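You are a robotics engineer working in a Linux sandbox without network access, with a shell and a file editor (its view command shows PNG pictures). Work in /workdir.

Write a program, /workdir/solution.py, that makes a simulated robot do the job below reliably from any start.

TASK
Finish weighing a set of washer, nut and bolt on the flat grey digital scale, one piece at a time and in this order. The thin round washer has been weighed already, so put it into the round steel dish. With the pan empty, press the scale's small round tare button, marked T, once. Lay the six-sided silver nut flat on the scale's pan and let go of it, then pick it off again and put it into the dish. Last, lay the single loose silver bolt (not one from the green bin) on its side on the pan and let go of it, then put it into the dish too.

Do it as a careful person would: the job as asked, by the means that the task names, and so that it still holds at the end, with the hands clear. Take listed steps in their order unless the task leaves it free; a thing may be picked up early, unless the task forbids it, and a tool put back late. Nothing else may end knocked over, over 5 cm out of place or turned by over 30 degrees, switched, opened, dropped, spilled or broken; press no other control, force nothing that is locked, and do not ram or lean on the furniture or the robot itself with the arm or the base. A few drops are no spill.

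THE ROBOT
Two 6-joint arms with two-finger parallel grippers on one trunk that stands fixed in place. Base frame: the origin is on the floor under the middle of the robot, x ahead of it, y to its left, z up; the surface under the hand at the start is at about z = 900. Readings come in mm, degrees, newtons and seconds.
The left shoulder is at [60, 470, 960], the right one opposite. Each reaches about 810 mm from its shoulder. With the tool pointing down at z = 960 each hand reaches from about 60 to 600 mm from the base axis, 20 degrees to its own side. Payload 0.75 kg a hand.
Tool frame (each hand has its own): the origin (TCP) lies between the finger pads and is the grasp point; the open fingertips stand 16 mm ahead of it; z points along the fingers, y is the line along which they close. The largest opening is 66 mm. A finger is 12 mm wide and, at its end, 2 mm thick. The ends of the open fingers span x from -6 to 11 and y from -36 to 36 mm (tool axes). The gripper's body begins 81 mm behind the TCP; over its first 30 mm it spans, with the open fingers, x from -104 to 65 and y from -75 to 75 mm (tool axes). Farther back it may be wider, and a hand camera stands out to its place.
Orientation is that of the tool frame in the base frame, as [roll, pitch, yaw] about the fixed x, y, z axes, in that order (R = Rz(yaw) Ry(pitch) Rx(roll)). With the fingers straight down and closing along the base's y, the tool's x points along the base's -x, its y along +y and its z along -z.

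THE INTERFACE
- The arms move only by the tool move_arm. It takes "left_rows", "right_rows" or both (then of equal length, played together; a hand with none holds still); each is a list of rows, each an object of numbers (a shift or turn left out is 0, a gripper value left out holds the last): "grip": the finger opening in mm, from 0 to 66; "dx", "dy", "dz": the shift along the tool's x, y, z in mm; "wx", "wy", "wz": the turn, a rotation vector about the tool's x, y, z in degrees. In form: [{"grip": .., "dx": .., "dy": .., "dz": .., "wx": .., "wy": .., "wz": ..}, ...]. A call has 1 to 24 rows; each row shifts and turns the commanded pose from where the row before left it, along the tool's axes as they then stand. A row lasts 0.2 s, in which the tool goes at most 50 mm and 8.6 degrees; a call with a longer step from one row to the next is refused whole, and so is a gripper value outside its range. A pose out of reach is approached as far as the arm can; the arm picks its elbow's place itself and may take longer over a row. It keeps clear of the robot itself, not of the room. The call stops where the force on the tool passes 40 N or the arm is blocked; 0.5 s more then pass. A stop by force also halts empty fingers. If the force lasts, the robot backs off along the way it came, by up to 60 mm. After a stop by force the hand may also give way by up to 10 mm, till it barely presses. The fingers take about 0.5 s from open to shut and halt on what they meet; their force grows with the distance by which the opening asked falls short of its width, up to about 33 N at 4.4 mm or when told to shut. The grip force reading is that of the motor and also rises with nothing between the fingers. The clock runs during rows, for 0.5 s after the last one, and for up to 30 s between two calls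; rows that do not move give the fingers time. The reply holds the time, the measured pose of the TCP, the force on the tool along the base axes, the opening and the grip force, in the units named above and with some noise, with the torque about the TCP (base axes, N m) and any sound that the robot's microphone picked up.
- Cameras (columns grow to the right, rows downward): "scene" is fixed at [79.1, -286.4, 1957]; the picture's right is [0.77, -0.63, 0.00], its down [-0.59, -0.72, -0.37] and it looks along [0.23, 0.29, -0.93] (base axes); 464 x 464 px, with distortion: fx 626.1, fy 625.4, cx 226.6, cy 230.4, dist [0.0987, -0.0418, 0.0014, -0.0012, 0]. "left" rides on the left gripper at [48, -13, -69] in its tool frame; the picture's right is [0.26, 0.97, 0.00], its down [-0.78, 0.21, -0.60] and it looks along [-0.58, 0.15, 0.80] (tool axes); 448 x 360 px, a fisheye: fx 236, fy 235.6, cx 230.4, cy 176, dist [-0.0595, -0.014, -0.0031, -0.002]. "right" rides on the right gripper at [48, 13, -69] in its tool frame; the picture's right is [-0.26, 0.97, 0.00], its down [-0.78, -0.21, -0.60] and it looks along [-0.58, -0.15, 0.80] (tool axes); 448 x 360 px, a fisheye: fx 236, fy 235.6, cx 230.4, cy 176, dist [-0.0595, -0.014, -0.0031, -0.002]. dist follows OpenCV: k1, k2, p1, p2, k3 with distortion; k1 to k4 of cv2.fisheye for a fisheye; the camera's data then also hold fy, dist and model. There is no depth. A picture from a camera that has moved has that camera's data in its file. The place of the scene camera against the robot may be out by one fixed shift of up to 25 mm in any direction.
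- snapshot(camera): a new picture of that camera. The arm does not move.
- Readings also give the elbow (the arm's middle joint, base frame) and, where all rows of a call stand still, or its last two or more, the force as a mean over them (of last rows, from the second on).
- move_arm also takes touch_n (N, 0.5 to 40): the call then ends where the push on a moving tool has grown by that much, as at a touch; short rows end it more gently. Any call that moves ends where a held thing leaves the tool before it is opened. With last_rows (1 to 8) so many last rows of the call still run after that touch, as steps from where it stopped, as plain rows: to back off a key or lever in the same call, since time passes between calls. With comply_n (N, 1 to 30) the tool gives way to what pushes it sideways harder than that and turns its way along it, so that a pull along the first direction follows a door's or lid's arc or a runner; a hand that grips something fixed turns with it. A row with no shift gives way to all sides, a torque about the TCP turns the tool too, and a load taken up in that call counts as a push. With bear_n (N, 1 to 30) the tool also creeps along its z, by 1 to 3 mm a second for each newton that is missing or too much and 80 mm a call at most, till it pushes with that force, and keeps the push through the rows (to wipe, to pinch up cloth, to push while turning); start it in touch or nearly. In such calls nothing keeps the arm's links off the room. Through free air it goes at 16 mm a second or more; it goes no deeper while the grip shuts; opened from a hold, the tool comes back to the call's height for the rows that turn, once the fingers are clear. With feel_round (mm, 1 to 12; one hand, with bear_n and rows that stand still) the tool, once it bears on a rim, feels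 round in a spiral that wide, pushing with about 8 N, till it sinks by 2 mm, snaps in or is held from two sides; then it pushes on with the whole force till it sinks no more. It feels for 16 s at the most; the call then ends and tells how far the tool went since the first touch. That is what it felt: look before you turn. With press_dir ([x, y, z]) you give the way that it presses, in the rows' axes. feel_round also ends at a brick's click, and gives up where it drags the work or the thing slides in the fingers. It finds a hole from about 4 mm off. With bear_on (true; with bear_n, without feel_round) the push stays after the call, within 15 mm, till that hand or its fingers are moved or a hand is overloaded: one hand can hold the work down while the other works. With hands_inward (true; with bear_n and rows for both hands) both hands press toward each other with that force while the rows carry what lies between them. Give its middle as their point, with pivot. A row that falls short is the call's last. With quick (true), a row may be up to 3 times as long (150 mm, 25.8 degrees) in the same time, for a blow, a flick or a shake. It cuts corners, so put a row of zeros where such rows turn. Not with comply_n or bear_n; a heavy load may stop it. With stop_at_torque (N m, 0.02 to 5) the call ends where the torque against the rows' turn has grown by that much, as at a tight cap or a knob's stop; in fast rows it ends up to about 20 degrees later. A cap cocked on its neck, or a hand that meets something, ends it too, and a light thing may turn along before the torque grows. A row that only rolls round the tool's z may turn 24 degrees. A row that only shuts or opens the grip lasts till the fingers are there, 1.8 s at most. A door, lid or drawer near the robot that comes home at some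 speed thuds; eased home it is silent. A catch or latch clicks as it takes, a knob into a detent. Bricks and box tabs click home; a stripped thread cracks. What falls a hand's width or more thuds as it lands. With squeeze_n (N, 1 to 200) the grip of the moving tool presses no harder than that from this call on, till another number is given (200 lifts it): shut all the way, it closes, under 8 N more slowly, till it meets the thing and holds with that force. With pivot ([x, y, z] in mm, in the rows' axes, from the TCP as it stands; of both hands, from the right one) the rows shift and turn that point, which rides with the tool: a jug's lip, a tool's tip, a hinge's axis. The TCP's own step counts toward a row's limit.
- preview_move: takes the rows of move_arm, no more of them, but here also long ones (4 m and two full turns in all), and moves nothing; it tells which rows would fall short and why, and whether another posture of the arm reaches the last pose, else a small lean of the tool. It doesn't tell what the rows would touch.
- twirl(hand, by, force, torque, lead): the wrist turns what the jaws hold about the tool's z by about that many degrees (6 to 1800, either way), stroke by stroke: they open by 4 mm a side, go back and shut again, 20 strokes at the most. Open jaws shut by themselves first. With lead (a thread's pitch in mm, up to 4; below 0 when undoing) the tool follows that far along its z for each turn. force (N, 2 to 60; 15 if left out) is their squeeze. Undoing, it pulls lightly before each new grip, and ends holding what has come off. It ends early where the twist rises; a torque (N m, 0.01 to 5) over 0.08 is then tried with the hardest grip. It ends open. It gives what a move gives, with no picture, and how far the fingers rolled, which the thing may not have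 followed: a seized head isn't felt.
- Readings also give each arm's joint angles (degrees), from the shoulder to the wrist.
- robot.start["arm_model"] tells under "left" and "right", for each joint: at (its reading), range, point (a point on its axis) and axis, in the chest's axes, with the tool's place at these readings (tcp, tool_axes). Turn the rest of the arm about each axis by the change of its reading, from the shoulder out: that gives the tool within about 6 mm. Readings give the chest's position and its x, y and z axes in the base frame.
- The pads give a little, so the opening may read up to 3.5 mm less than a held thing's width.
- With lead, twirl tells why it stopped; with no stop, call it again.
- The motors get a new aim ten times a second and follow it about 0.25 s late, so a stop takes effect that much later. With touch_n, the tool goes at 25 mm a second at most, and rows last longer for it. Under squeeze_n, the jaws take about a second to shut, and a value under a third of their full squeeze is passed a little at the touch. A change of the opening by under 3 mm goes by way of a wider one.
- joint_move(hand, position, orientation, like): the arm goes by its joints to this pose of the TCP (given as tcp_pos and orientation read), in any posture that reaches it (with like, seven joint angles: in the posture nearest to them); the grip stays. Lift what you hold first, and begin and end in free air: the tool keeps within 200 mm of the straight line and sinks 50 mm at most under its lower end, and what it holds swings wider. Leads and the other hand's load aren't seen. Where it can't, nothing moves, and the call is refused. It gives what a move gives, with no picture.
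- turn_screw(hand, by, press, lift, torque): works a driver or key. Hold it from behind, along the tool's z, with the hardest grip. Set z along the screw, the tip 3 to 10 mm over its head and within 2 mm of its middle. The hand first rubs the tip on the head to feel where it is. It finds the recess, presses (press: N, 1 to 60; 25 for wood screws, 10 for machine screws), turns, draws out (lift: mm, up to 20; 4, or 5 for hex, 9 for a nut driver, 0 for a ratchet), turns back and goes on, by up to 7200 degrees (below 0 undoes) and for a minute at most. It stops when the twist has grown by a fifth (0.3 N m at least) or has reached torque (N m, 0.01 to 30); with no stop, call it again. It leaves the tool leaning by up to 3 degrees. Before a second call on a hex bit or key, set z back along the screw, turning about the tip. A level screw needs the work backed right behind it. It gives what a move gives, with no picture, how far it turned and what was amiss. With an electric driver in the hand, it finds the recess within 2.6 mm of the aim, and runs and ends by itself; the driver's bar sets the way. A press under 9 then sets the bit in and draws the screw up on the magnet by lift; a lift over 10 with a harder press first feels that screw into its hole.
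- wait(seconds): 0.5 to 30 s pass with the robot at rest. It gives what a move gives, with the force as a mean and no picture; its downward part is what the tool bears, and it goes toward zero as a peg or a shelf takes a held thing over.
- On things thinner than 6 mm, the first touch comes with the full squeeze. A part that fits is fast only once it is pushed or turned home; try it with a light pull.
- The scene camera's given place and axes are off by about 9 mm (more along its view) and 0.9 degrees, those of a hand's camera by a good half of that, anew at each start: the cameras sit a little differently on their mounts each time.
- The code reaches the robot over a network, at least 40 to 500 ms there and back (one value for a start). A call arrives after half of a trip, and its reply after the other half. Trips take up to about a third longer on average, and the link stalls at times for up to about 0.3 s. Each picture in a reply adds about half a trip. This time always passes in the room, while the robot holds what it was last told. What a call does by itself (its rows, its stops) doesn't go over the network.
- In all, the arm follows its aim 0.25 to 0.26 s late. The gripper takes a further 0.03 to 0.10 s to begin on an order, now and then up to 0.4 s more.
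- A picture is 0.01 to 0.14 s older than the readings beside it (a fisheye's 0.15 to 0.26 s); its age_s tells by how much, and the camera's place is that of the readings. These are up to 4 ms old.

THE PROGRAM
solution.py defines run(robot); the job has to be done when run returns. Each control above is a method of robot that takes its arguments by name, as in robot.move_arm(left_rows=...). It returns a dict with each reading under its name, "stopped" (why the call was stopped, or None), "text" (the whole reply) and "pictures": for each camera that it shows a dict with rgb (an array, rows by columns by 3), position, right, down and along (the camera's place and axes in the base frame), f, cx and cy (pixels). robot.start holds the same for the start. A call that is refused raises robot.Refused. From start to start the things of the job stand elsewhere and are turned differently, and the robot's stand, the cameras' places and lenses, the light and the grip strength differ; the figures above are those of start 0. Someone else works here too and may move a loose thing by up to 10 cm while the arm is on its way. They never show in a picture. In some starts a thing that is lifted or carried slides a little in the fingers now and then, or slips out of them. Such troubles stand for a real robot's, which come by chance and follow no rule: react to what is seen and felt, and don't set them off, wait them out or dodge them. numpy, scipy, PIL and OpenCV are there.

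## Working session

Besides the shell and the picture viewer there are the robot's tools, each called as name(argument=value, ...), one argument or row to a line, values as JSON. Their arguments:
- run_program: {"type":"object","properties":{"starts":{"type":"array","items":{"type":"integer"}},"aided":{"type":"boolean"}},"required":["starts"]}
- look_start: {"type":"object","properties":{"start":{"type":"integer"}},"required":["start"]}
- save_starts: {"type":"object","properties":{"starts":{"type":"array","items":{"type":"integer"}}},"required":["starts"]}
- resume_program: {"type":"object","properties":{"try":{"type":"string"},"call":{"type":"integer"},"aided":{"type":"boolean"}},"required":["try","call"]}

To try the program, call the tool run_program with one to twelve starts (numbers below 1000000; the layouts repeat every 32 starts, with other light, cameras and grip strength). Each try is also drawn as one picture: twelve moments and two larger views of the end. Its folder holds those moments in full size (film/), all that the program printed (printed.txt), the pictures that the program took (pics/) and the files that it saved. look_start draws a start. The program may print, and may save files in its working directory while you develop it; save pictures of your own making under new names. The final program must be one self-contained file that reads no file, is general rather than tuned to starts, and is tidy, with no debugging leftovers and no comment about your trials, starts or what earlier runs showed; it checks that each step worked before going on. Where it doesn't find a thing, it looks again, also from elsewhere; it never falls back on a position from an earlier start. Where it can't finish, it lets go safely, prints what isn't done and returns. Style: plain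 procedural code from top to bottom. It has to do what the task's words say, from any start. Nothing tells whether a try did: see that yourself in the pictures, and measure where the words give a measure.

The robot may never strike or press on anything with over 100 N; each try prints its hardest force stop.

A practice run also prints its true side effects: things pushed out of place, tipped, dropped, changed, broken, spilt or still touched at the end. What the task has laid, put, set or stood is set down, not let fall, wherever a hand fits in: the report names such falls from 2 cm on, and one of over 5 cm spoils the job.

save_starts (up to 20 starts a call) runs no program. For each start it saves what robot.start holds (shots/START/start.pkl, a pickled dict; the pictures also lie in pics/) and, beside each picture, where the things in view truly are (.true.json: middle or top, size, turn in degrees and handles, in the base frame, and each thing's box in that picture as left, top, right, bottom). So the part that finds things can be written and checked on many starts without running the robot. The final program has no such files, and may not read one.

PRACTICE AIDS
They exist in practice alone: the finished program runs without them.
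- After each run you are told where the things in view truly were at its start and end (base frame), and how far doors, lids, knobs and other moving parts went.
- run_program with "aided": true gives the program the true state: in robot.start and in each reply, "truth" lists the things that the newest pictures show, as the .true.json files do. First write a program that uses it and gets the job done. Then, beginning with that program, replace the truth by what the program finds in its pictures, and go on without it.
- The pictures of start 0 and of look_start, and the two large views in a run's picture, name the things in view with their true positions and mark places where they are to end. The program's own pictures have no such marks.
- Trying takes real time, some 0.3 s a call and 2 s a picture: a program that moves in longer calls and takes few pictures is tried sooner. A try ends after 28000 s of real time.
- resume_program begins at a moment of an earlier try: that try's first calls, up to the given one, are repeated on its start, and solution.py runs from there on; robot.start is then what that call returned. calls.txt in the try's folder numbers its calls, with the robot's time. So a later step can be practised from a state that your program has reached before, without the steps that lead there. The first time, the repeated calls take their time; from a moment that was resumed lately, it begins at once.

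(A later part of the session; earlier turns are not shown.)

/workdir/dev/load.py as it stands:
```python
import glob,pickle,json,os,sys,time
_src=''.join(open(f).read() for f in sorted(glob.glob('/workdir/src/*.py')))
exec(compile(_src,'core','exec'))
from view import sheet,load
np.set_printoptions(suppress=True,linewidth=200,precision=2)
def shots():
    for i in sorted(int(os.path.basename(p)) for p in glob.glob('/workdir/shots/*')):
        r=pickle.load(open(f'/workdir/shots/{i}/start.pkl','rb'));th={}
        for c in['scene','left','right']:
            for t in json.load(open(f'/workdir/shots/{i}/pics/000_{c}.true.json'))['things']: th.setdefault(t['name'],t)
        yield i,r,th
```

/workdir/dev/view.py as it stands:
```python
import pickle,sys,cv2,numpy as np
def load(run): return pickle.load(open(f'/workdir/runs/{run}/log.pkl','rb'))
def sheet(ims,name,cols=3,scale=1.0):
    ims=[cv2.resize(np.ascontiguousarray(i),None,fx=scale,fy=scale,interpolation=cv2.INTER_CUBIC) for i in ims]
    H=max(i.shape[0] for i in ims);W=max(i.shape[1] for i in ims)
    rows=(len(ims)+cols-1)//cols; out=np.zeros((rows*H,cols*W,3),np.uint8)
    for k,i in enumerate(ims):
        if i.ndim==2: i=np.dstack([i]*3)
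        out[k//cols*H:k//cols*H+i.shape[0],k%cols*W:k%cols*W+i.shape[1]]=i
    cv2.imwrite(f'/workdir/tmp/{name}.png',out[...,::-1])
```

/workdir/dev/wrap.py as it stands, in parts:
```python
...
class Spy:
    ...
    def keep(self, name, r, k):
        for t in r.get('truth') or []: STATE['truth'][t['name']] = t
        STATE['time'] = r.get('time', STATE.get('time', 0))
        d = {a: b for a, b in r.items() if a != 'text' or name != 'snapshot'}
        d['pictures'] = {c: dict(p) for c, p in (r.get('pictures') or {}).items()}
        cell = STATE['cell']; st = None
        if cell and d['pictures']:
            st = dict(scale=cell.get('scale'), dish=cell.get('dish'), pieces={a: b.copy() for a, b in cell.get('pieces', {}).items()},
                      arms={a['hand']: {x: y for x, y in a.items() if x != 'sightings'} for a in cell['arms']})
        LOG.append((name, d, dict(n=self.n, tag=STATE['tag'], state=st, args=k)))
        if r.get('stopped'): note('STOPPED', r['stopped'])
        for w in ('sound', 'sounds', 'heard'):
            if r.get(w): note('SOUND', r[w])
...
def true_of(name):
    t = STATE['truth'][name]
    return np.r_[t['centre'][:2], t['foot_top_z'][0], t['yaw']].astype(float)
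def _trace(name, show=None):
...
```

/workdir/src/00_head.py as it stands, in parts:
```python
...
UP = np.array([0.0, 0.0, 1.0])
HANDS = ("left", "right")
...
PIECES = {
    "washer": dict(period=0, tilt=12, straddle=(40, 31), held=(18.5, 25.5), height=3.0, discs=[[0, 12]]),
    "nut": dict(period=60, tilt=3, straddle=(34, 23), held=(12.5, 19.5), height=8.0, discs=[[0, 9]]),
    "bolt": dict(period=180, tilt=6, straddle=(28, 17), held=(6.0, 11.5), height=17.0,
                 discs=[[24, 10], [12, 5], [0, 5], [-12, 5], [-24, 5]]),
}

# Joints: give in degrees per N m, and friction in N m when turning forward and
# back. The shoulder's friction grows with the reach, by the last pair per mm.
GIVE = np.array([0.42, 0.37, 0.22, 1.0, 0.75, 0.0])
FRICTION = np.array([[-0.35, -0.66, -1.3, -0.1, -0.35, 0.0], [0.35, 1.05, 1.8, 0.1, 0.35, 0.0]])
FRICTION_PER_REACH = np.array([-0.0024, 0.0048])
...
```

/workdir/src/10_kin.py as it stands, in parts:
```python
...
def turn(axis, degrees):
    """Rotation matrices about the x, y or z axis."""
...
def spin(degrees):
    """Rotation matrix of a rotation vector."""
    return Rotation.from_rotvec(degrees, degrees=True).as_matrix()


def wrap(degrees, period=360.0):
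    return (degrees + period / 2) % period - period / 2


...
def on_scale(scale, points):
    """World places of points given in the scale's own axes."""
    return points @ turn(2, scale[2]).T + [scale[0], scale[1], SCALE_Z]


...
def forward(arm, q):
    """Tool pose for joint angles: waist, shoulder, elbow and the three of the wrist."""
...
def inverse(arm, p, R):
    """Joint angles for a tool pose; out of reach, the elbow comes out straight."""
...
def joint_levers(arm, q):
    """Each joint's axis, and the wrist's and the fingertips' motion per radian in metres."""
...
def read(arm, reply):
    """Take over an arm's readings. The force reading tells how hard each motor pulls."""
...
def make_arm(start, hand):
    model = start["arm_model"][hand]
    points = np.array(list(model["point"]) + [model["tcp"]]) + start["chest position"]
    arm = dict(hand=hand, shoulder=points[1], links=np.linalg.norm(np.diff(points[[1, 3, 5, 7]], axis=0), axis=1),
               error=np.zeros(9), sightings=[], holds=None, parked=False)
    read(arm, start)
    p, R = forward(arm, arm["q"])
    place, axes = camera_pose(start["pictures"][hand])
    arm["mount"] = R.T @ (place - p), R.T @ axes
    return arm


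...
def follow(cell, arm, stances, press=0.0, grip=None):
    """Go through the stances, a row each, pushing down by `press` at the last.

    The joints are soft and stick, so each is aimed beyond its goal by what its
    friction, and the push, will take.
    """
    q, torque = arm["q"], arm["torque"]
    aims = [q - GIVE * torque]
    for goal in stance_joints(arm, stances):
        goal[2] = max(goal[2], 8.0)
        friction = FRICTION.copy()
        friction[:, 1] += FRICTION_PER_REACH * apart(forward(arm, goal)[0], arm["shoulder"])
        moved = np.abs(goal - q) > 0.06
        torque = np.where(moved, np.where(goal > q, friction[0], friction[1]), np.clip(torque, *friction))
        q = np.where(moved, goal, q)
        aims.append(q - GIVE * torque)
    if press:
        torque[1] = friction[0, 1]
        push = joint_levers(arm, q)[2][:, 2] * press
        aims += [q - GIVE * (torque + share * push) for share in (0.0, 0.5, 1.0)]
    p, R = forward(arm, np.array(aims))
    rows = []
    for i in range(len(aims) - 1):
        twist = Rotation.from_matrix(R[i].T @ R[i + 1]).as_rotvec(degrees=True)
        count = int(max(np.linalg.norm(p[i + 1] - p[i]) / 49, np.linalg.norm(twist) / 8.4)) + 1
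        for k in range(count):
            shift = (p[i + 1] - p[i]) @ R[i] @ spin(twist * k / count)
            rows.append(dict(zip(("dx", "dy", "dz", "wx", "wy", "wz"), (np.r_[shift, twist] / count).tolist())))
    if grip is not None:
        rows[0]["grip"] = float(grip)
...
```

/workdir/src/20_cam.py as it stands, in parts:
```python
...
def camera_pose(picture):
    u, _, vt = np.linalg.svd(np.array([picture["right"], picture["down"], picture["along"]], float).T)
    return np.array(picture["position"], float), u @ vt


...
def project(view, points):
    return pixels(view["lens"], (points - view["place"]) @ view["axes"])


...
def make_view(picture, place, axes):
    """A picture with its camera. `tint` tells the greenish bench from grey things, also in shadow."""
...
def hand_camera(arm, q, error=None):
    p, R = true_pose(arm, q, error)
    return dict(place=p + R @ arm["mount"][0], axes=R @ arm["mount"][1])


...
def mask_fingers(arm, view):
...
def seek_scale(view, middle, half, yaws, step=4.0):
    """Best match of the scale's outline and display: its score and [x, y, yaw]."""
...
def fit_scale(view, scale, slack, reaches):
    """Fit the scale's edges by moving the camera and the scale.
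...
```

run_program(
  starts=[1,8,9,12],
  aided=true,
)

```text
start 1: the program ran to its end; ended at 193 s after 105 calls; force stops 0; side effects: none; picture: runs/009_start1/film.png
truly, at the start (base frame, mm): washer middle [532.0, -76.0, 919.0], turned -82.0 degrees; steel parts dish middle [305.0, -52.0, 915.0], turned 86.0 degrees; digital scale tare button middle [425.0, -14.0, 919.0], slid to -0.0 (shut 0.0, open 2.0); nut middle [370.0, -182.0, 904.0], turned -96.0 degrees; digital scale pan top [480.0, -118.0, 918.0], turned -180.0 degrees; bolt middle [446.0, 93.0, 909.0], turned -179.0 degrees; beige nutrunner bit middle [531.0, -269.0, 1003.0], turned to 0.0 degrees (shut 0.0, open 360.0); digital scale middle [480.0, -100.0, 909.0], turned -180.0 degrees; work bench fixture clamp middle [637.0, -97.0, 1013.0], turned to 31.0 degrees (shut 0.0, open 95.0); latch plate left screw middle [585.0, -380.0, 915.0], turned to 0.0 degrees (shut 0.0, open 1080.0); latch plate middle [571.0, -400.0, 906.0], turned 0.0 degrees; latch plate right screw middle [585.0, -420.0, 915.0], turned to 0.0 degrees (shut 0.0, open 1080.0)
truly, at the end (base frame, mm): washer middle [324.0, -34.0, 905.0], turned -75.0 degrees; steel parts dish middle [305.0, -52.0, 915.0], turned 86.0 degrees; digital scale tare button middle [425.0, -15.0, 919.0], slid to -0.0 (shut 0.0, open 2.0); nut middle [300.0, -33.0, 908.0], turned -16.0 degrees; digital scale pan top [480.0, -119.0, 918.0], turned -180.0 degrees; bolt middle [295.0, -68.0, 913.0], turned 151.0 degrees; latch plate middle [576.0, -550.0, 906.0], turned 0.0 degrees; latch plate right screw middle [590.0, -570.0, 915.0], turned to 0.0 degrees (shut 0.0, open 1080.0); latch plate left screw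 middle [590.0, -530.0, 915.0], turned to 0.0 degrees (shut 0.0, open 1080.0); latch plate right screw middle [585.0, -420.0, 915.0], turned to 0.0 degrees (shut 0.0, open 1080.0); latch plate middle [571.0, -400.0, 906.0], turned 0.0 degrees; link arm middle [617.0, -670.0, 907.0], turned 0.0 degrees; latch plate left screw middle [585.0, -380.0, 915.0], turned to 0.0 degrees (shut 0.0, open 1080.0); beige nutrunner bit middle [531.0, -269.0, 1003.0], turned to 0.0 degrees (shut 0.0, open 360.0); link arm middle [617.0, -725.0, 907.0], turned 0.0 degrees; black link arm bush middle [660.0, -670.0, 920.0], slid to 0.0 (shut 0.0, open 10.0)
truly, parts that move: digital scale tare button slides from 0 (shut) to 2 (open) mm: -0 at the start, -0 to 2 on the way, -0 at the end; beige nutrunner bit turns from 0 (shut) to 360 (open) degrees: 0 at the start, 0 to 0 on the way, 0 at the end; work bench fixture clamp turns from 0 (shut) to 95 (open) degrees: 31 at the start, 31 to 31 on the way, 31 at the end; latch plate left screw turns from 0 (shut) to 1080 (open) degrees: 0 at the start, 0 to 0 on the way, 0 at the end; latch plate right screw turns from 0 (shut) to 1080 (open) degrees: 0 at the start, 0 to 0 on the way, 0 at the end; tester on key slides from 0 (shut) to 2 (open) mm: -0 at the start, -0 to -0 on the way, -0 at the end; tester zero key slides from 0 (shut) to 2 (open) mm: -0 at the start, -0 to -0 on the way, -0 at the end; latch plate left screw turns from 0 (shut) to 1080 (open) degrees: 0 at the start, 0 to 0 on the way, 0 at the end
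   8.8 plan_transfer washer dish right [532.0, -76.0, 918.0, 8.0, 45.0] 40
  21.2 calibrate right [-0.2, -0.3, -0.3, 0.6, 0.4, 1.3, 0.4, -0.1, -4.4] 4
  29.0 find washer d 55.0 z [918.0, 921.0] tilt 0
  31.4 search washer
  31.4 pick_up washer dish FAILED
  31.4 plan_transfer washer dish right [534.0, -21.0, 918.0, 38.0, 45.0] 40
  56.1 move_piece washer dish done
  56.1 plan_press right [425.0, -14.0, 921.0, 30.0, 40.0]
  63.8 SOUND click
  66.0 plan_transfer nut pan right [370.0, -182.0, 900.0, 24.0, 20.0] 34
  90.7 move_piece nut pan done
  90.7 plan_transfer nut dish right [462.0, -117.0, 918.0, 0.0, 30.0] 34
 115.2 move_piece nut dish done
 115.2 plan_transfer bolt pan left [446.0, 93.0, 900.0, 1.0, 40.0] 28
 133.3 calibrate left [-0.2, -0.3, 0.5, -2.1, -0.5, -2.5, 6.2, 6.1, 4.4] 4
 164.5 move_piece bolt pan done
 164.5 plan_transfer bolt dish left [446.0, -86.0, 918.0, 329.0, 40.0] 28
 185.8 find bolt d 3.7 z [904.0, 921.0] tilt 0
 185.8 move_piece bolt dish done

start 8: the program ran to its end; ended at 197 s after 104 calls; force stops 0; side effects: none; picture: runs/009_start8/film.png
truly, at the start (base frame, mm): washer middle [520.0, -51.0, 919.0], turned 71.0 degrees; steel parts dish middle [325.0, -100.0, 915.0], turned 0.0 degrees; digital scale tare button middle [425.0, -14.0, 919.0], slid to -0.0 (shut 0.0, open 2.0); nut middle [297.0, -217.0, 904.0], turned -47.0 degrees; digital scale pan top [480.0, -118.0, 918.0], turned -180.0 degrees; bolt middle [464.0, 139.0, 909.0], turned -48.0 degrees; beige nutrunner bit middle [531.0, -269.0, 1003.0], turned to 0.0 degrees (shut 0.0, open 360.0); digital scale middle [480.0, -100.0, 909.0], turned -180.0 degrees; tester zero key middle [640.0, 615.0, 952.0], slid to -0.0 (shut 0.0, open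 2.0); tester run-down screw middle [670.0, 675.0, 981.0], turned to 0.0 degrees (shut 0.0, open 1080.0); tester on key middle [640.0, 575.0, 952.0], slid to -0.0 (shut 0.0, open 2.0); work bench fixture clamp middle [637.0, -97.0, 1013.0], turned to 31.0 degrees (shut 0.0, open 95.0); latch plate left screw middle [585.0, -380.0, 915.0], turned to 0.0 degrees (shut 0.0, open 1080.0); latch plate middle [571.0, -400.0, 906.0], turned 0.0 degrees; latch plate right screw middle [585.0, -420.0, 915.0], turned to 0.0 degrees (shut 0.0, open 1080.0)
truly, at the end (base frame, mm): washer middle [330.0, -123.0, 905.0], turned 59.0 degrees; steel parts dish middle [325.0, -100.0, 915.0], turned 0.0 degrees; digital scale tare button middle [425.0, -14.0, 919.0], slid to -0.0 (shut 0.0, open 2.0); nut middle [337.0, -94.0, 908.0], turned -29.0 degrees; digital scale pan top [480.0, -118.0, 918.0], turned -180.0 degrees; bolt middle [318.0, -94.0, 912.0], turned -112.0 degrees; latch plate middle [576.0, -550.0, 906.0], turned 0.0 degrees; latch plate right screw middle [590.0, -570.0, 915.0], turned to 0.0 degrees (shut 0.0, open 1080.0); latch plate left screw middle [590.0, -530.0, 915.0], turned to 0.0 degrees (shut 0.0, open 1080.0); latch plate right screw middle [585.0, -420.0, 915.0], turned to 0.0 degrees (shut 0.0, open 1080.0); latch plate middle [571.0, -400.0, 906.0], turned 0.0 degrees; link arm middle [617.0, -670.0, 907.0], turned 0.0 degrees; latch plate left screw middle [585.0, -380.0, 915.0], turned to 0.0 degrees (shut 0.0, open 1080.0); link arm middle [617.0, -725.0, 907.0], turned 0.0 degrees; beige nutrunner bit middle [531.0, -269.0, 1003.0], turned to 0.0 degrees (shut 0.0, open 360.0); black link arm bush middle [660.0, -670.0, 920.0], slid to 0.0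 (shut 0.0, open 10.0)
truly, parts that move: digital scale tare button slides from 0 (shut) to 2 (open) mm: -0 at the start, -0 to 2 on the way, -0 at the end; beige nutrunner bit turns from 0 (shut) to 360 (open) degrees: 0 at the start, 0 to 0 on the way, 0 at the end; tester zero key slides from 0 (shut) to 2 (open) mm: -0 at the start, -0 to -0 on the way, -0 at the end; tester run-down screw turns from 0 (shut) to 1080 (open) degrees: 0 at the start, 0 to 0 on the way, 0 at the end; tester on key slides from 0 (shut) to 2 (open) mm: -0 at the start, -0 to -0 on the way, -0 at the end; work bench fixture clamp turns from 0 (shut) to 95 (open) degrees: 31 at the start, 31 to 31 on the way, 31 at the end; latch plate left screw turns from 0 (shut) to 1080 (open) degrees: 0 at the start, 0 to 0 on the way, 0 at the end; latch plate right screw turns from 0 (shut) to 1080 (open) degrees: 0 at the start, 0 to 0 on the way, 0 at the end
   6.0 plan_transfer washer dish left [520.0, -51.0, 918.0, 341.0, 45.0] 40
  19.1 calibrate left [0.1, 0.1, -0.8, 4.8, -1.0, 3.1, -19.0, -16.1, -2.8] 4
  26.1 find washer d 90.1 z [918.0, 921.0] tilt 0
  26.1 pick_up washer dish FAILED
  26.1 plan_transfer washer dish left [435.0, -81.0, 918.0, 302.0, 40.0] 40
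  48.9 move_piece washer dish done
  48.9 plan_press left [425.0, -14.0, 921.0, 330.0, 30.0]
  57.6 SOUND click
  59.8 plan_transfer nut pan right [297.0, -217.0, 900.0, 73.0, 10.0] 34
  76.0 calibrate right [-0.5, -0.7, 0.2, 5.0, 1.8, 0.8, 12.9, -9.3, -2.7] 4
 105.9 move_piece nut pan done
 105.9 plan_transfer nut dish right [427.0, -87.0, 918.0, 45.0, 35.0] 34
 127.7 move_piece nut dish done
 127.7 plan_transfer bolt pan left [464.0, 139.0, 900.0, -48.0, 40.0] 28
 166.7 move_piece bolt pan done
 166.7 plan_transfer bolt dish left [444.0, -100.0, 918.0, -62.0, 40.0] 28
 188.6 find bolt d 4.2 z [899.0, 926.0] tilt 60
 188.6 move_piece bolt dish done

start 9: the program ran to its end; ended at 195 s after 91 calls; force stops 0; side effects: none; picture: runs/009_start9/film.png
truly, at the start (base frame, mm): washer middle [524.0, -92.0, 919.0], turned 58.0 degrees; steel parts dish middle [325.0, -100.0, 915.0], turned 0.0 degrees; digital scale tare button middle [425.0, -14.0, 919.0], slid to -0.0 (shut 0.0, open 2.0); nut middle [306.0, -188.0, 904.0], turned 115.0 degrees; digital scale pan top [480.0, -118.0, 918.0], turned -180.0 degrees; bolt middle [455.0, 101.0, 909.0], turned 63.0 degrees; beige nutrunner bit middle [531.0, -269.0, 1003.0], turned to 0.0 degrees (shut 0.0, open 360.0); digital scale middle [480.0, -100.0, 909.0], turned -180.0 degrees; work bench fixture clamp middle [637.0, -97.0, 1013.0], turned to 31.0 degrees (shut 0.0, open 95.0); latch plate left screw middle [585.0, -380.0, 915.0], turned to 0.0 degrees (shut 0.0, open 1080.0); latch plate middle [571.0, -400.0, 906.0], turned 0.0 degrees; latch plate right screw middle [585.0, -420.0, 915.0], turned to 0.0 degrees (shut 0.0, open 1080.0)
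truly, at the end (base frame, mm): washer middle [343.0, -81.0, 905.0], turned 120.0 degrees; steel parts dish middle [325.0, -100.0, 915.0], turned 0.0 degrees; digital scale tare button middle [426.0, -13.0, 919.0], slid to -0.0 (shut 0.0, open 2.0); nut middle [343.0, -104.0, 908.0], turned -180.0 degrees; digital scale pan top [480.0, -117.0, 918.0], turned 180.0 degrees; bolt middle [313.0, -100.0, 913.0], turned 90.0 degrees; latch plate middle [576.0, -550.0, 906.0], turned 0.0 degrees; latch plate right screw middle [590.0, -570.0, 915.0], turned to 0.0 degrees (shut 0.0, open 1080.0); latch plate left screw middle [590.0, -530.0, 915.0], turned to 0.0 degrees (shut 0.0, open 1080.0); latch plate right screw middle [585.0, -420.0, 915.0], turned to 0.0 degrees (shut 0.0, open 1080.0); latch plate middle [571.0, -400.0, 906.0], turned 0.0 degrees; link arm middle [617.0, -670.0, 907.0], turned 0.0 degrees; latch plate left screw middle [585.0, -380.0, 915.0], turned to 0.0 degrees (shut 0.0, open 1080.0); beige nutrunner bit middle [531.0, -269.0, 1003.0], turned to 0.0 degrees (shut 0.0, open 360.0); link arm middle [617.0, -725.0, 907.0], turned 0.0 degrees; black link arm bush middle [660.0, -670.0, 920.0], slid to 0.0 (shut 0.0, open 10.0)
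truly, parts that move: digital scale tare button slides from 0 (shut) to 2 (open) mm: -0 at the start, -0 to 2 on the way, -0 at the end; beige nutrunner bit turns from 0 (shut) to 360 (open) degrees: 0 at the start, 0 to 0 on the way, 0 at the end; work bench fixture clamp turns from 0 (shut) to 95 (open) degrees: 31 at the start, 31 to 31 on the way, 31 at the end; latch plate left screw turns from 0 (shut) to 1080 (open) degrees: 0 at the start, 0 to 0 on the way, 0 at the end; latch plate right screw turns from 0 (shut) to 1080 (open) degrees: 0 at the start, 0 to 0 on the way, 0 at the end; latch plate right screw turns from 0 (shut) to 1080 (open) degrees: 0 at the start, 0 to 0 on the way, 0 at the end; latch plate left screw turns from 0 (shut) to 1080 (open) degrees: 0 at the start, 0 to 0 on the way, 0 at the end; latch plate right screw turns from 0 (shut) to 1080 (open) degrees: 0 at the start, 0 to 0 on the way, 0 at the end
   9.4 plan_transfer washer dish right [524.0, -92.0, 918.0, 343.0, 45.0] 40
  23.0 calibrate right [-0.4, -0.3, -0.3, 3.5, 1.5, -2.2, 8.1, -6.8, -2.0] 4
  54.6 move_piece washer dish done
  54.6 plan_press right [425.0, -14.0, 921.0, 45.0, 35.0]
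  63.8 SOUND click
  66.2 plan_transfer nut pan right [306.0, -188.0, 900.0, 415.0, 20.0] 34
  96.2 move_piece nut pan done
  96.2 plan_transfer nut dish right [443.0, -101.0, 918.0, 360.0, 30.0] 34
 125.6 move_piece nut dish done
 125.6 plan_transfer bolt pan right [455.0, 101.0, 900.0, 63.0, 40.0] 28
 158.8 move_piece bolt pan done
 158.8 plan_transfer bolt dish right [458.0, -117.0, 918.0, 14.0, 35.0] 28
 186.2 move_piece bolt dish done

start 12: the program ran to its end; ended at 175 s after 94 calls; force stops 0; side effects: none; picture: runs/009_start12/film.png
truly, at the start (base frame, mm): washer middle [470.0, -179.0, 919.0], turned -83.0 degrees; steel parts dish middle [375.0, -100.0, 915.0], turned 0.0 degrees; digital scale tare button middle [475.0, -14.0, 919.0], slid to -0.0 (shut 0.0, open 2.0); nut middle [315.0, -304.0, 904.0], turned -142.0 degrees; digital scale pan top [530.0, -118.0, 918.0], turned 180.0 degrees; bolt middle [359.0, -20.0, 909.0], turned 180.0 degrees; beige nutrunner bit middle [581.0, -269.0, 1003.0], turned to 0.0 degrees (shut 0.0, open 360.0); digital scale middle [530.0, -100.0, 909.0], turned 180.0 degrees; latch plate left screw middle [635.0, -380.0, 915.0], turned to 0.0 degrees (shut 0.0, open 1080.0); latch plate middle [621.0, -400.0, 906.0], turned 0.0 degrees; latch plate right screw middle [635.0, -420.0, 915.0], turned to 0.0 degrees (shut 0.0, open 1080.0); work bench fixture clamp middle [687.0, -97.0, 1013.0], turned to 31.0 degrees (shut 0.0, open 95.0)
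truly, at the end (base frame, mm): washer middle [391.0, -82.0, 905.0], turned -90.0 degrees; steel parts dish middle [375.0, -100.0, 915.0], turned 0.0 degrees; digital scale tare button middle [475.0, -14.0, 919.0], slid to -0.0 (shut 0.0, open 2.0); nut middle [394.0, -104.0, 908.0], turned -120.0 degrees; digital scale pan top [530.0, -118.0, 918.0], turned -180.0 degrees; bolt middle [356.0, -99.0, 913.0], turned -106.0 degrees; latch plate middle [626.0, -550.0, 906.0], turned 0.0 degrees; latch plate right screw middle [640.0, -570.0, 915.0], turned to 0.0 degrees (shut 0.0, open 1080.0); latch plate left screw middle [640.0, -530.0, 915.0], turned to 0.0 degrees (shut 0.0, open 1080.0); latch plate right screw middle [635.0, -420.0, 915.0], turned to 0.0 degrees (shut 0.0, open 1080.0); latch plate middle [621.0, -400.0, 906.0], turned 0.0 degrees; tester on key middle [690.0, 575.0, 952.0], slid to -0.0 (shut 0.0, open 2.0); tester zero key middle [690.0, 615.0, 952.0], slid to -0.0 (shut 0.0, open 2.0); latch plate left screw middle [635.0, -380.0, 915.0], turned to 0.0 degrees (shut 0.0, open 1080.0); beige nutrunner bit middle [581.0, -269.0, 1003.0], turned to 0.0 degrees (shut 0.0, open 360.0); link arm middle [667.0, -670.0, 907.0], turned 0.0 degrees
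truly, parts that move: digital scale tare button slides from 0 (shut) to 2 (open) mm: -0 at the start, -0 to 2 on the way, -0 at the end; beige nutrunner bit turns from 0 (shut) to 360 (open) degrees: 0 at the start, 0 to 0 on the way, 0 at the end; latch plate left screw turns from 0 (shut) to 1080 (open) degrees: 0 at the start, 0 to 0 on the way, 0 at the end; latch plate right screw turns from 0 (shut) to 1080 (open) degrees: 0 at the start, 0 to 0 on the way, 0 at the end; work bench fixture clamp turns from 0 (shut) to 95 (open) degrees: 31 at the start, 31 to 31 on the way, 31 at the end; tester on key slides from 0 (shut) to 2 (open) mm: -0 at the start, -0 to -0 on the way, -0 at the end; tester zero key slides from 0 (shut) to 2 (open) mm: -0 at the start, -0 to -0 on the way, -0 at the end; work bench fixture swing stop turns from -90 (shut) to 0 (open) degrees: -90 at the start, -90 to -90 on the way, -90 at the end
   8.5 plan_transfer washer dish right [470.0, -179.0, 918.0, 52.0, 5.0] 40
  21.1 calibrate right [1.1, 0.3, -0.7, -3.0, -2.2, -3.9, -8.7, 1.3, -3.3] 4
  48.3 move_piece washer dish done
  48.3 plan_press right [475.0, -14.0, 921.0, 30.0, 40.0]
  59.8 SOUND click
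  62.0 plan_transfer nut pan right [315.0, -304.0, 900.0, 38.0, 15.0] 34
  90.7 find nut d 4.0 z [918.0, 926.0] tilt 0
  90.7 move_piece nut pan done
  90.7 plan_transfer nut dish right [509.0, -120.0, 918.0, 45.0, 15.0] 34
 113.1 move_piece nut dish done
 113.1 plan_transfer bolt pan right [359.0, -20.0, 900.0, 360.0, 45.0] 17
 144.1 move_piece bolt pan done
 144.1 plan_transfer bolt dish right [532.0, -116.0, 918.0, 44.0, 25.0] 28
 167.3 move_piece bolt dish done
```

```bash
cd /workdir/dev; cat > t7.py <<'E'
from load import *
rows=[]
for run in sorted(glob.glob('/workdir/runs/'+sys.argv[1])):
    L=load(os.path.basename(run)); prev={}
    for name,r,k in L:
        if 'off' in k:
            h=k['hand']; d=k['goal'][:3]-prev.get(h,k['goal'])[:3]; prev[h]=k['goal']
            rows.append((k['tag'],k['held'],k['press'],k['off'],d,os.path.basename(run),k['n']))
def st(label,sel):
    o=np.array([r[3] for r in rows if sel(r)])
    if len(o): print('%-22s n=%3d xy mean %.1f max %.1f | z mean %.1f sd %.1f min %.1f max %.1f'%(label,len(o),np.hypot(*o[:,:2].T).mean(),np.hypot(*o[:,:2].T).max(),o[:,2].mean(),o[:,2].std(),o[:,2].min(),o[:,2].max()))
L2=lambda r:np.hypot(*r[4][:2])
st('long held',lambda r:r[1] and L2(r)>60)
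st('long empty',lambda r:not r[1] and L2(r)>60)
st('lift held',lambda r:r[1] and L2(r)<8 and r[4][2]>15)
st('lower held',lambda r:r[1] and L2(r)<8 and r[4][2]<-10)
st('last dish',lambda r:r[1] and 'dish' in r[0] and -10<r[4][2]<-3 and not r[2])
st('last pan',lambda r:r[2]==0.5)
st('home',lambda r:r[0].startswith('home'))
st('press grasp',lambda r:r[2]==2.5)
st('tare',lambda r:r[2]>=6)
print([(round(r[3][2],1),int(L2(r))) for r in rows if r[1] and L2(r)>60])
E
python3 t7.py '009*'
```

```text
long held              n= 20 xy mean 1.5 max 3.1 | z mean -1.8 sd 2.9 min -9.5 max 2.1
long empty             n= 35 xy mean 1.9 max 4.9 | z mean -2.5 sd 3.4 min -10.6 max 4.0
lift held              n= 20 xy mean 1.7 max 3.0 | z mean -0.2 sd 2.4 min -6.0 max 3.9
lower held             n= 20 xy mean 1.1 max 3.0 | z mean 0.1 sd 1.7 min -3.2 max 3.0
last dish              n= 12 xy mean 1.1 max 2.1 | z mean 1.6 sd 1.0 min -0.2 max 2.8
last pan               n=  8 xy mean 1.2 max 2.2 | z mean 0.9 sd 0.7 min -0.1 max 2.0
home                   n= 24 xy mean 1.1 max 2.6 | z mean 0.7 sd 1.4 min -1.9 max 3.8
press grasp            n= 20 xy mean 1.5 max 4.3 | z mean 0.6 sd 0.7 min -0.7 max 2.7
tare                   n=  4 xy mean 1.4 max 1.8 | z mean -2.4 sd 0.3 min -2.7 max -1.9
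[(np.float64(2.1), 211), (np.float64(-1.8), 112), (np.float64(-1.6), 182), (np.float64(-4.2), 179), (np.float64(-3.9), 148), (np.float64(0.6), 123), (np.float64(-9.5), 270), (np.float64(-1.3), 116), (np.float64(-2.2), 197), (np.float64(-0.5), 175), (np.float64(-0.4), 112), (np.float64(-5.5), 183), (np.float64(0.8), 90), (np.float64(-6.5), 241), (np.float64(-0.9), 131), (np.float64(2.1), 181), (np.float64(-3.5), 162), (np.float64(1.2), 100), (np.float64(0.4), 219), (np.float64(-1.3), 145)]
```

```bash
cd /workdir/dev; cat > t8.py <<'E'
from load import *
X=[];Y=[]
for run in sorted(glob.glob('/workdir/runs/009*')):
    L=load(os.path.basename(run)); arms={h:make_arm(L[0][1],h) for h in HANDS}
    for name,r,k in L[1:]:
        if name!='move_arm': continue
        h='left' if 'left_rows' in k['args'] else 'right'; arm=arms[h]
        def feat(arm):
            q=arm['q'];ax,aw,at=joint_levers(arm,q); return np.r_[aw[1,2],aw[2,2],at[4,2],at[3,2]],arm['torque'].copy(),q.copy()
        f0,t0,q0=feat(arm)
        p,R=forward(arm,arm['q']-GIVE*arm['torque'])
        for row in k['args'][h+'_rows']:
            p=p+R@[row.get(a,0) for a in('dx','dy','dz')];R=R@spin([row.get(a,0) for a in('wx','wy','wz')])
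        aim=inverse(arm,p,R); read(arm,r); f1,t1,q1=feat(arm)
        if h+'_mean force' not in r: continue
        X.append(np.r_[f1-f0,t1-t0]);Y.append(arm['q']-GIVE*arm['torque']-aim)
X=np.array(X);Y=np.array(Y);print(len(X),'sd',Y.std(0))
for j,cols in [(0,[4]),(1,[0,2,5]),(2,[1,2,6]),(3,[3,7]),(4,[2,8]),(5,[9])]:
    A=X[:,cols];c=np.linalg.lstsq(A,Y[:,j],rcond=None)[0];print(j,cols,np.round(c,3).tolist(),'resid',round((Y[:,j]-A@c).std(),3))
E
python3 t8.py
```

```text
259 sd [0.24 0.35 0.38 0.4  0.39 0.38]
0 [4] [-0.198] resid 0.221
1 [0, 2, 5] [-1.432, -3.057, -0.022] resid 0.321
2 [1, 2, 6] [-7.604, 0.283, -0.046] resid 0.364
3 [3, 7] [-0.257, -1.365] resid 0.374
4 [2, 8] [-1.531, -0.32] resid 0.357
5 [9] [-0.426] resid 0.375
```

```bash
cd /workdir; python3 - <<'E'
s=open('src/00_head.py').read()
s=s.replace('''# Joints: give in degrees per N m, and friction in N m when turning forward and
# back. The shoulder's friction grows with the reach, by the last pair per mm.
GIVE = np.array([0.42, 0.37, 0.22, 1.0, 0.75, 0.0])
''','''# Joints: give in degrees per N m, sag in degrees per metre of overhang, and friction
# in N m when turning forward and back. The shoulder's grows with each mm of reach.
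GIVE = np.array([0.36, 0.36, 0.21, 0.5, 0.65, 0.0])
SAG = np.array([0.0, 1.8, 7.6, 0.0, 0.0, 0.0])
''')
open('src/00_head.py','w').write(s)
s=open('src/10_kin.py').read()
s=s.replace('''    p, R = forward(arm, np.array(aims))
''','''    p, R = forward(arm, np.array([aim + SAG * joint_levers(arm, aim)[1][:, 2] for aim in aims]))
''').replace("by what its\n    friction, and the push, will take.","by what its\n    friction, the arm's weight and the push will take.")
open('src/10_kin.py','w').write(s)
E
cd dev; cat > data.py <<'E'
from load import *
def tpose(t): return np.r_[t['centre'][:2],t['foot_top_z'][0],t['yaw']].astype(float)
def frames(pattern='0[0-9][0-9]_*',first=9):
    """yield dict(run,n,tag,cam,rgb,view,cell,truth,arm) for each logged snapshot"""
    for run in sorted(glob.glob('/workdir/runs/'+pattern)):
        run=os.path.basename(run)
        if int(run[:3])<first or not os.path.exists(f'/workdir/runs/{run}/log.pkl'): continue
        L=load(run); th={}
        for j,(name,r,k) in enumerate(L):
            for t in r.get('truth') or []: th[t['name']]=t
            if name!='snapshot' or 'nut' not in th or 'bolt' not in th: continue
            (cam,p),=r['pictures'].items(); st=k['state']
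            S=tpose(th['digital scale']) if 'digital scale' in th else None
            cell=dict(scale=np.r_[S[:2],wrap(S[3]-180)],dish=tpose(th['steel parts dish'])[:3],pieces={n:tpose(th[n]) for n in PIECES})
            if cam=='scene':
                v=make_view(p,*camera_pose(p)); arm=None
                s,seen=seek_scale(v,cell['scale'],60,np.arange(-4,5,4)); v,seen,e=fit_scale(v,seen,[8,.4,30,10],(5,3,2))
                R=turn(2,cell['scale'][2]-seen[2]); v.update(place=R@(v['place']-on_scale(seen,0*UP))+on_scale(cell['scale'],0*UP),axes=R@v['axes'])
            else:
                arm=dict(st['arms'][cam])
                if not arm['error'].any(): continue
                if k['tag'].startswith('calibrate'): continue
                v=make_view(p,**hand_camera(arm,arm['q'])); mask_fingers(arm,v)
            yield dict(run=run,n=k['n'],tag=k['tag'],cam=cam,rgb=p['rgb'],view=v,cell=cell,truth=dict(th),arm=arm)
def crop(f,point,mm,size=200):
    v=f['view'];uv=project(v,point);half=mm*v['lens']['f']/np.linalg.norm(point-v['place'])
    s=size/(2*half);M=np.array([[s,0,size/2-s*uv[0]],[0,s,size/2-s*uv[1]]])
    return cv2.warpAffine(f['rgb'],M,(size,size),flags=cv2.INTER_CUBIC),(lambda P:(project(v,P)@M[:,:2].T+M[:,2]))
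def label(im,t): cv2.putText(im,t,(2,12),0,0.42,(255,255,0),1); return im
E
cat > t9.py <<'E'
from data import *
ims={n:[] for n in PIECES}
for f in frames():
    for n in PIECES:
        if n in f['tag'] and (f['tag'].startswith('home') or f['tag'].startswith('move')) or f['cam']=='scene' and f['tag']=='survey':
            im,_=crop(f,f['cell']['pieces'][n][:3]+UP*PIECES[n]['height']/2,42 if n=='bolt' else 22,170); ims[n].append(label(im,'%s %d'%(f['run'][9:],f['n'])))
sheet(ims['washer'][:20]+ims['nut'][:30],'a',10); sheet(ims['bolt'][:30],'b',10)
E
python3 t9.py
```

```text
(no output)
```

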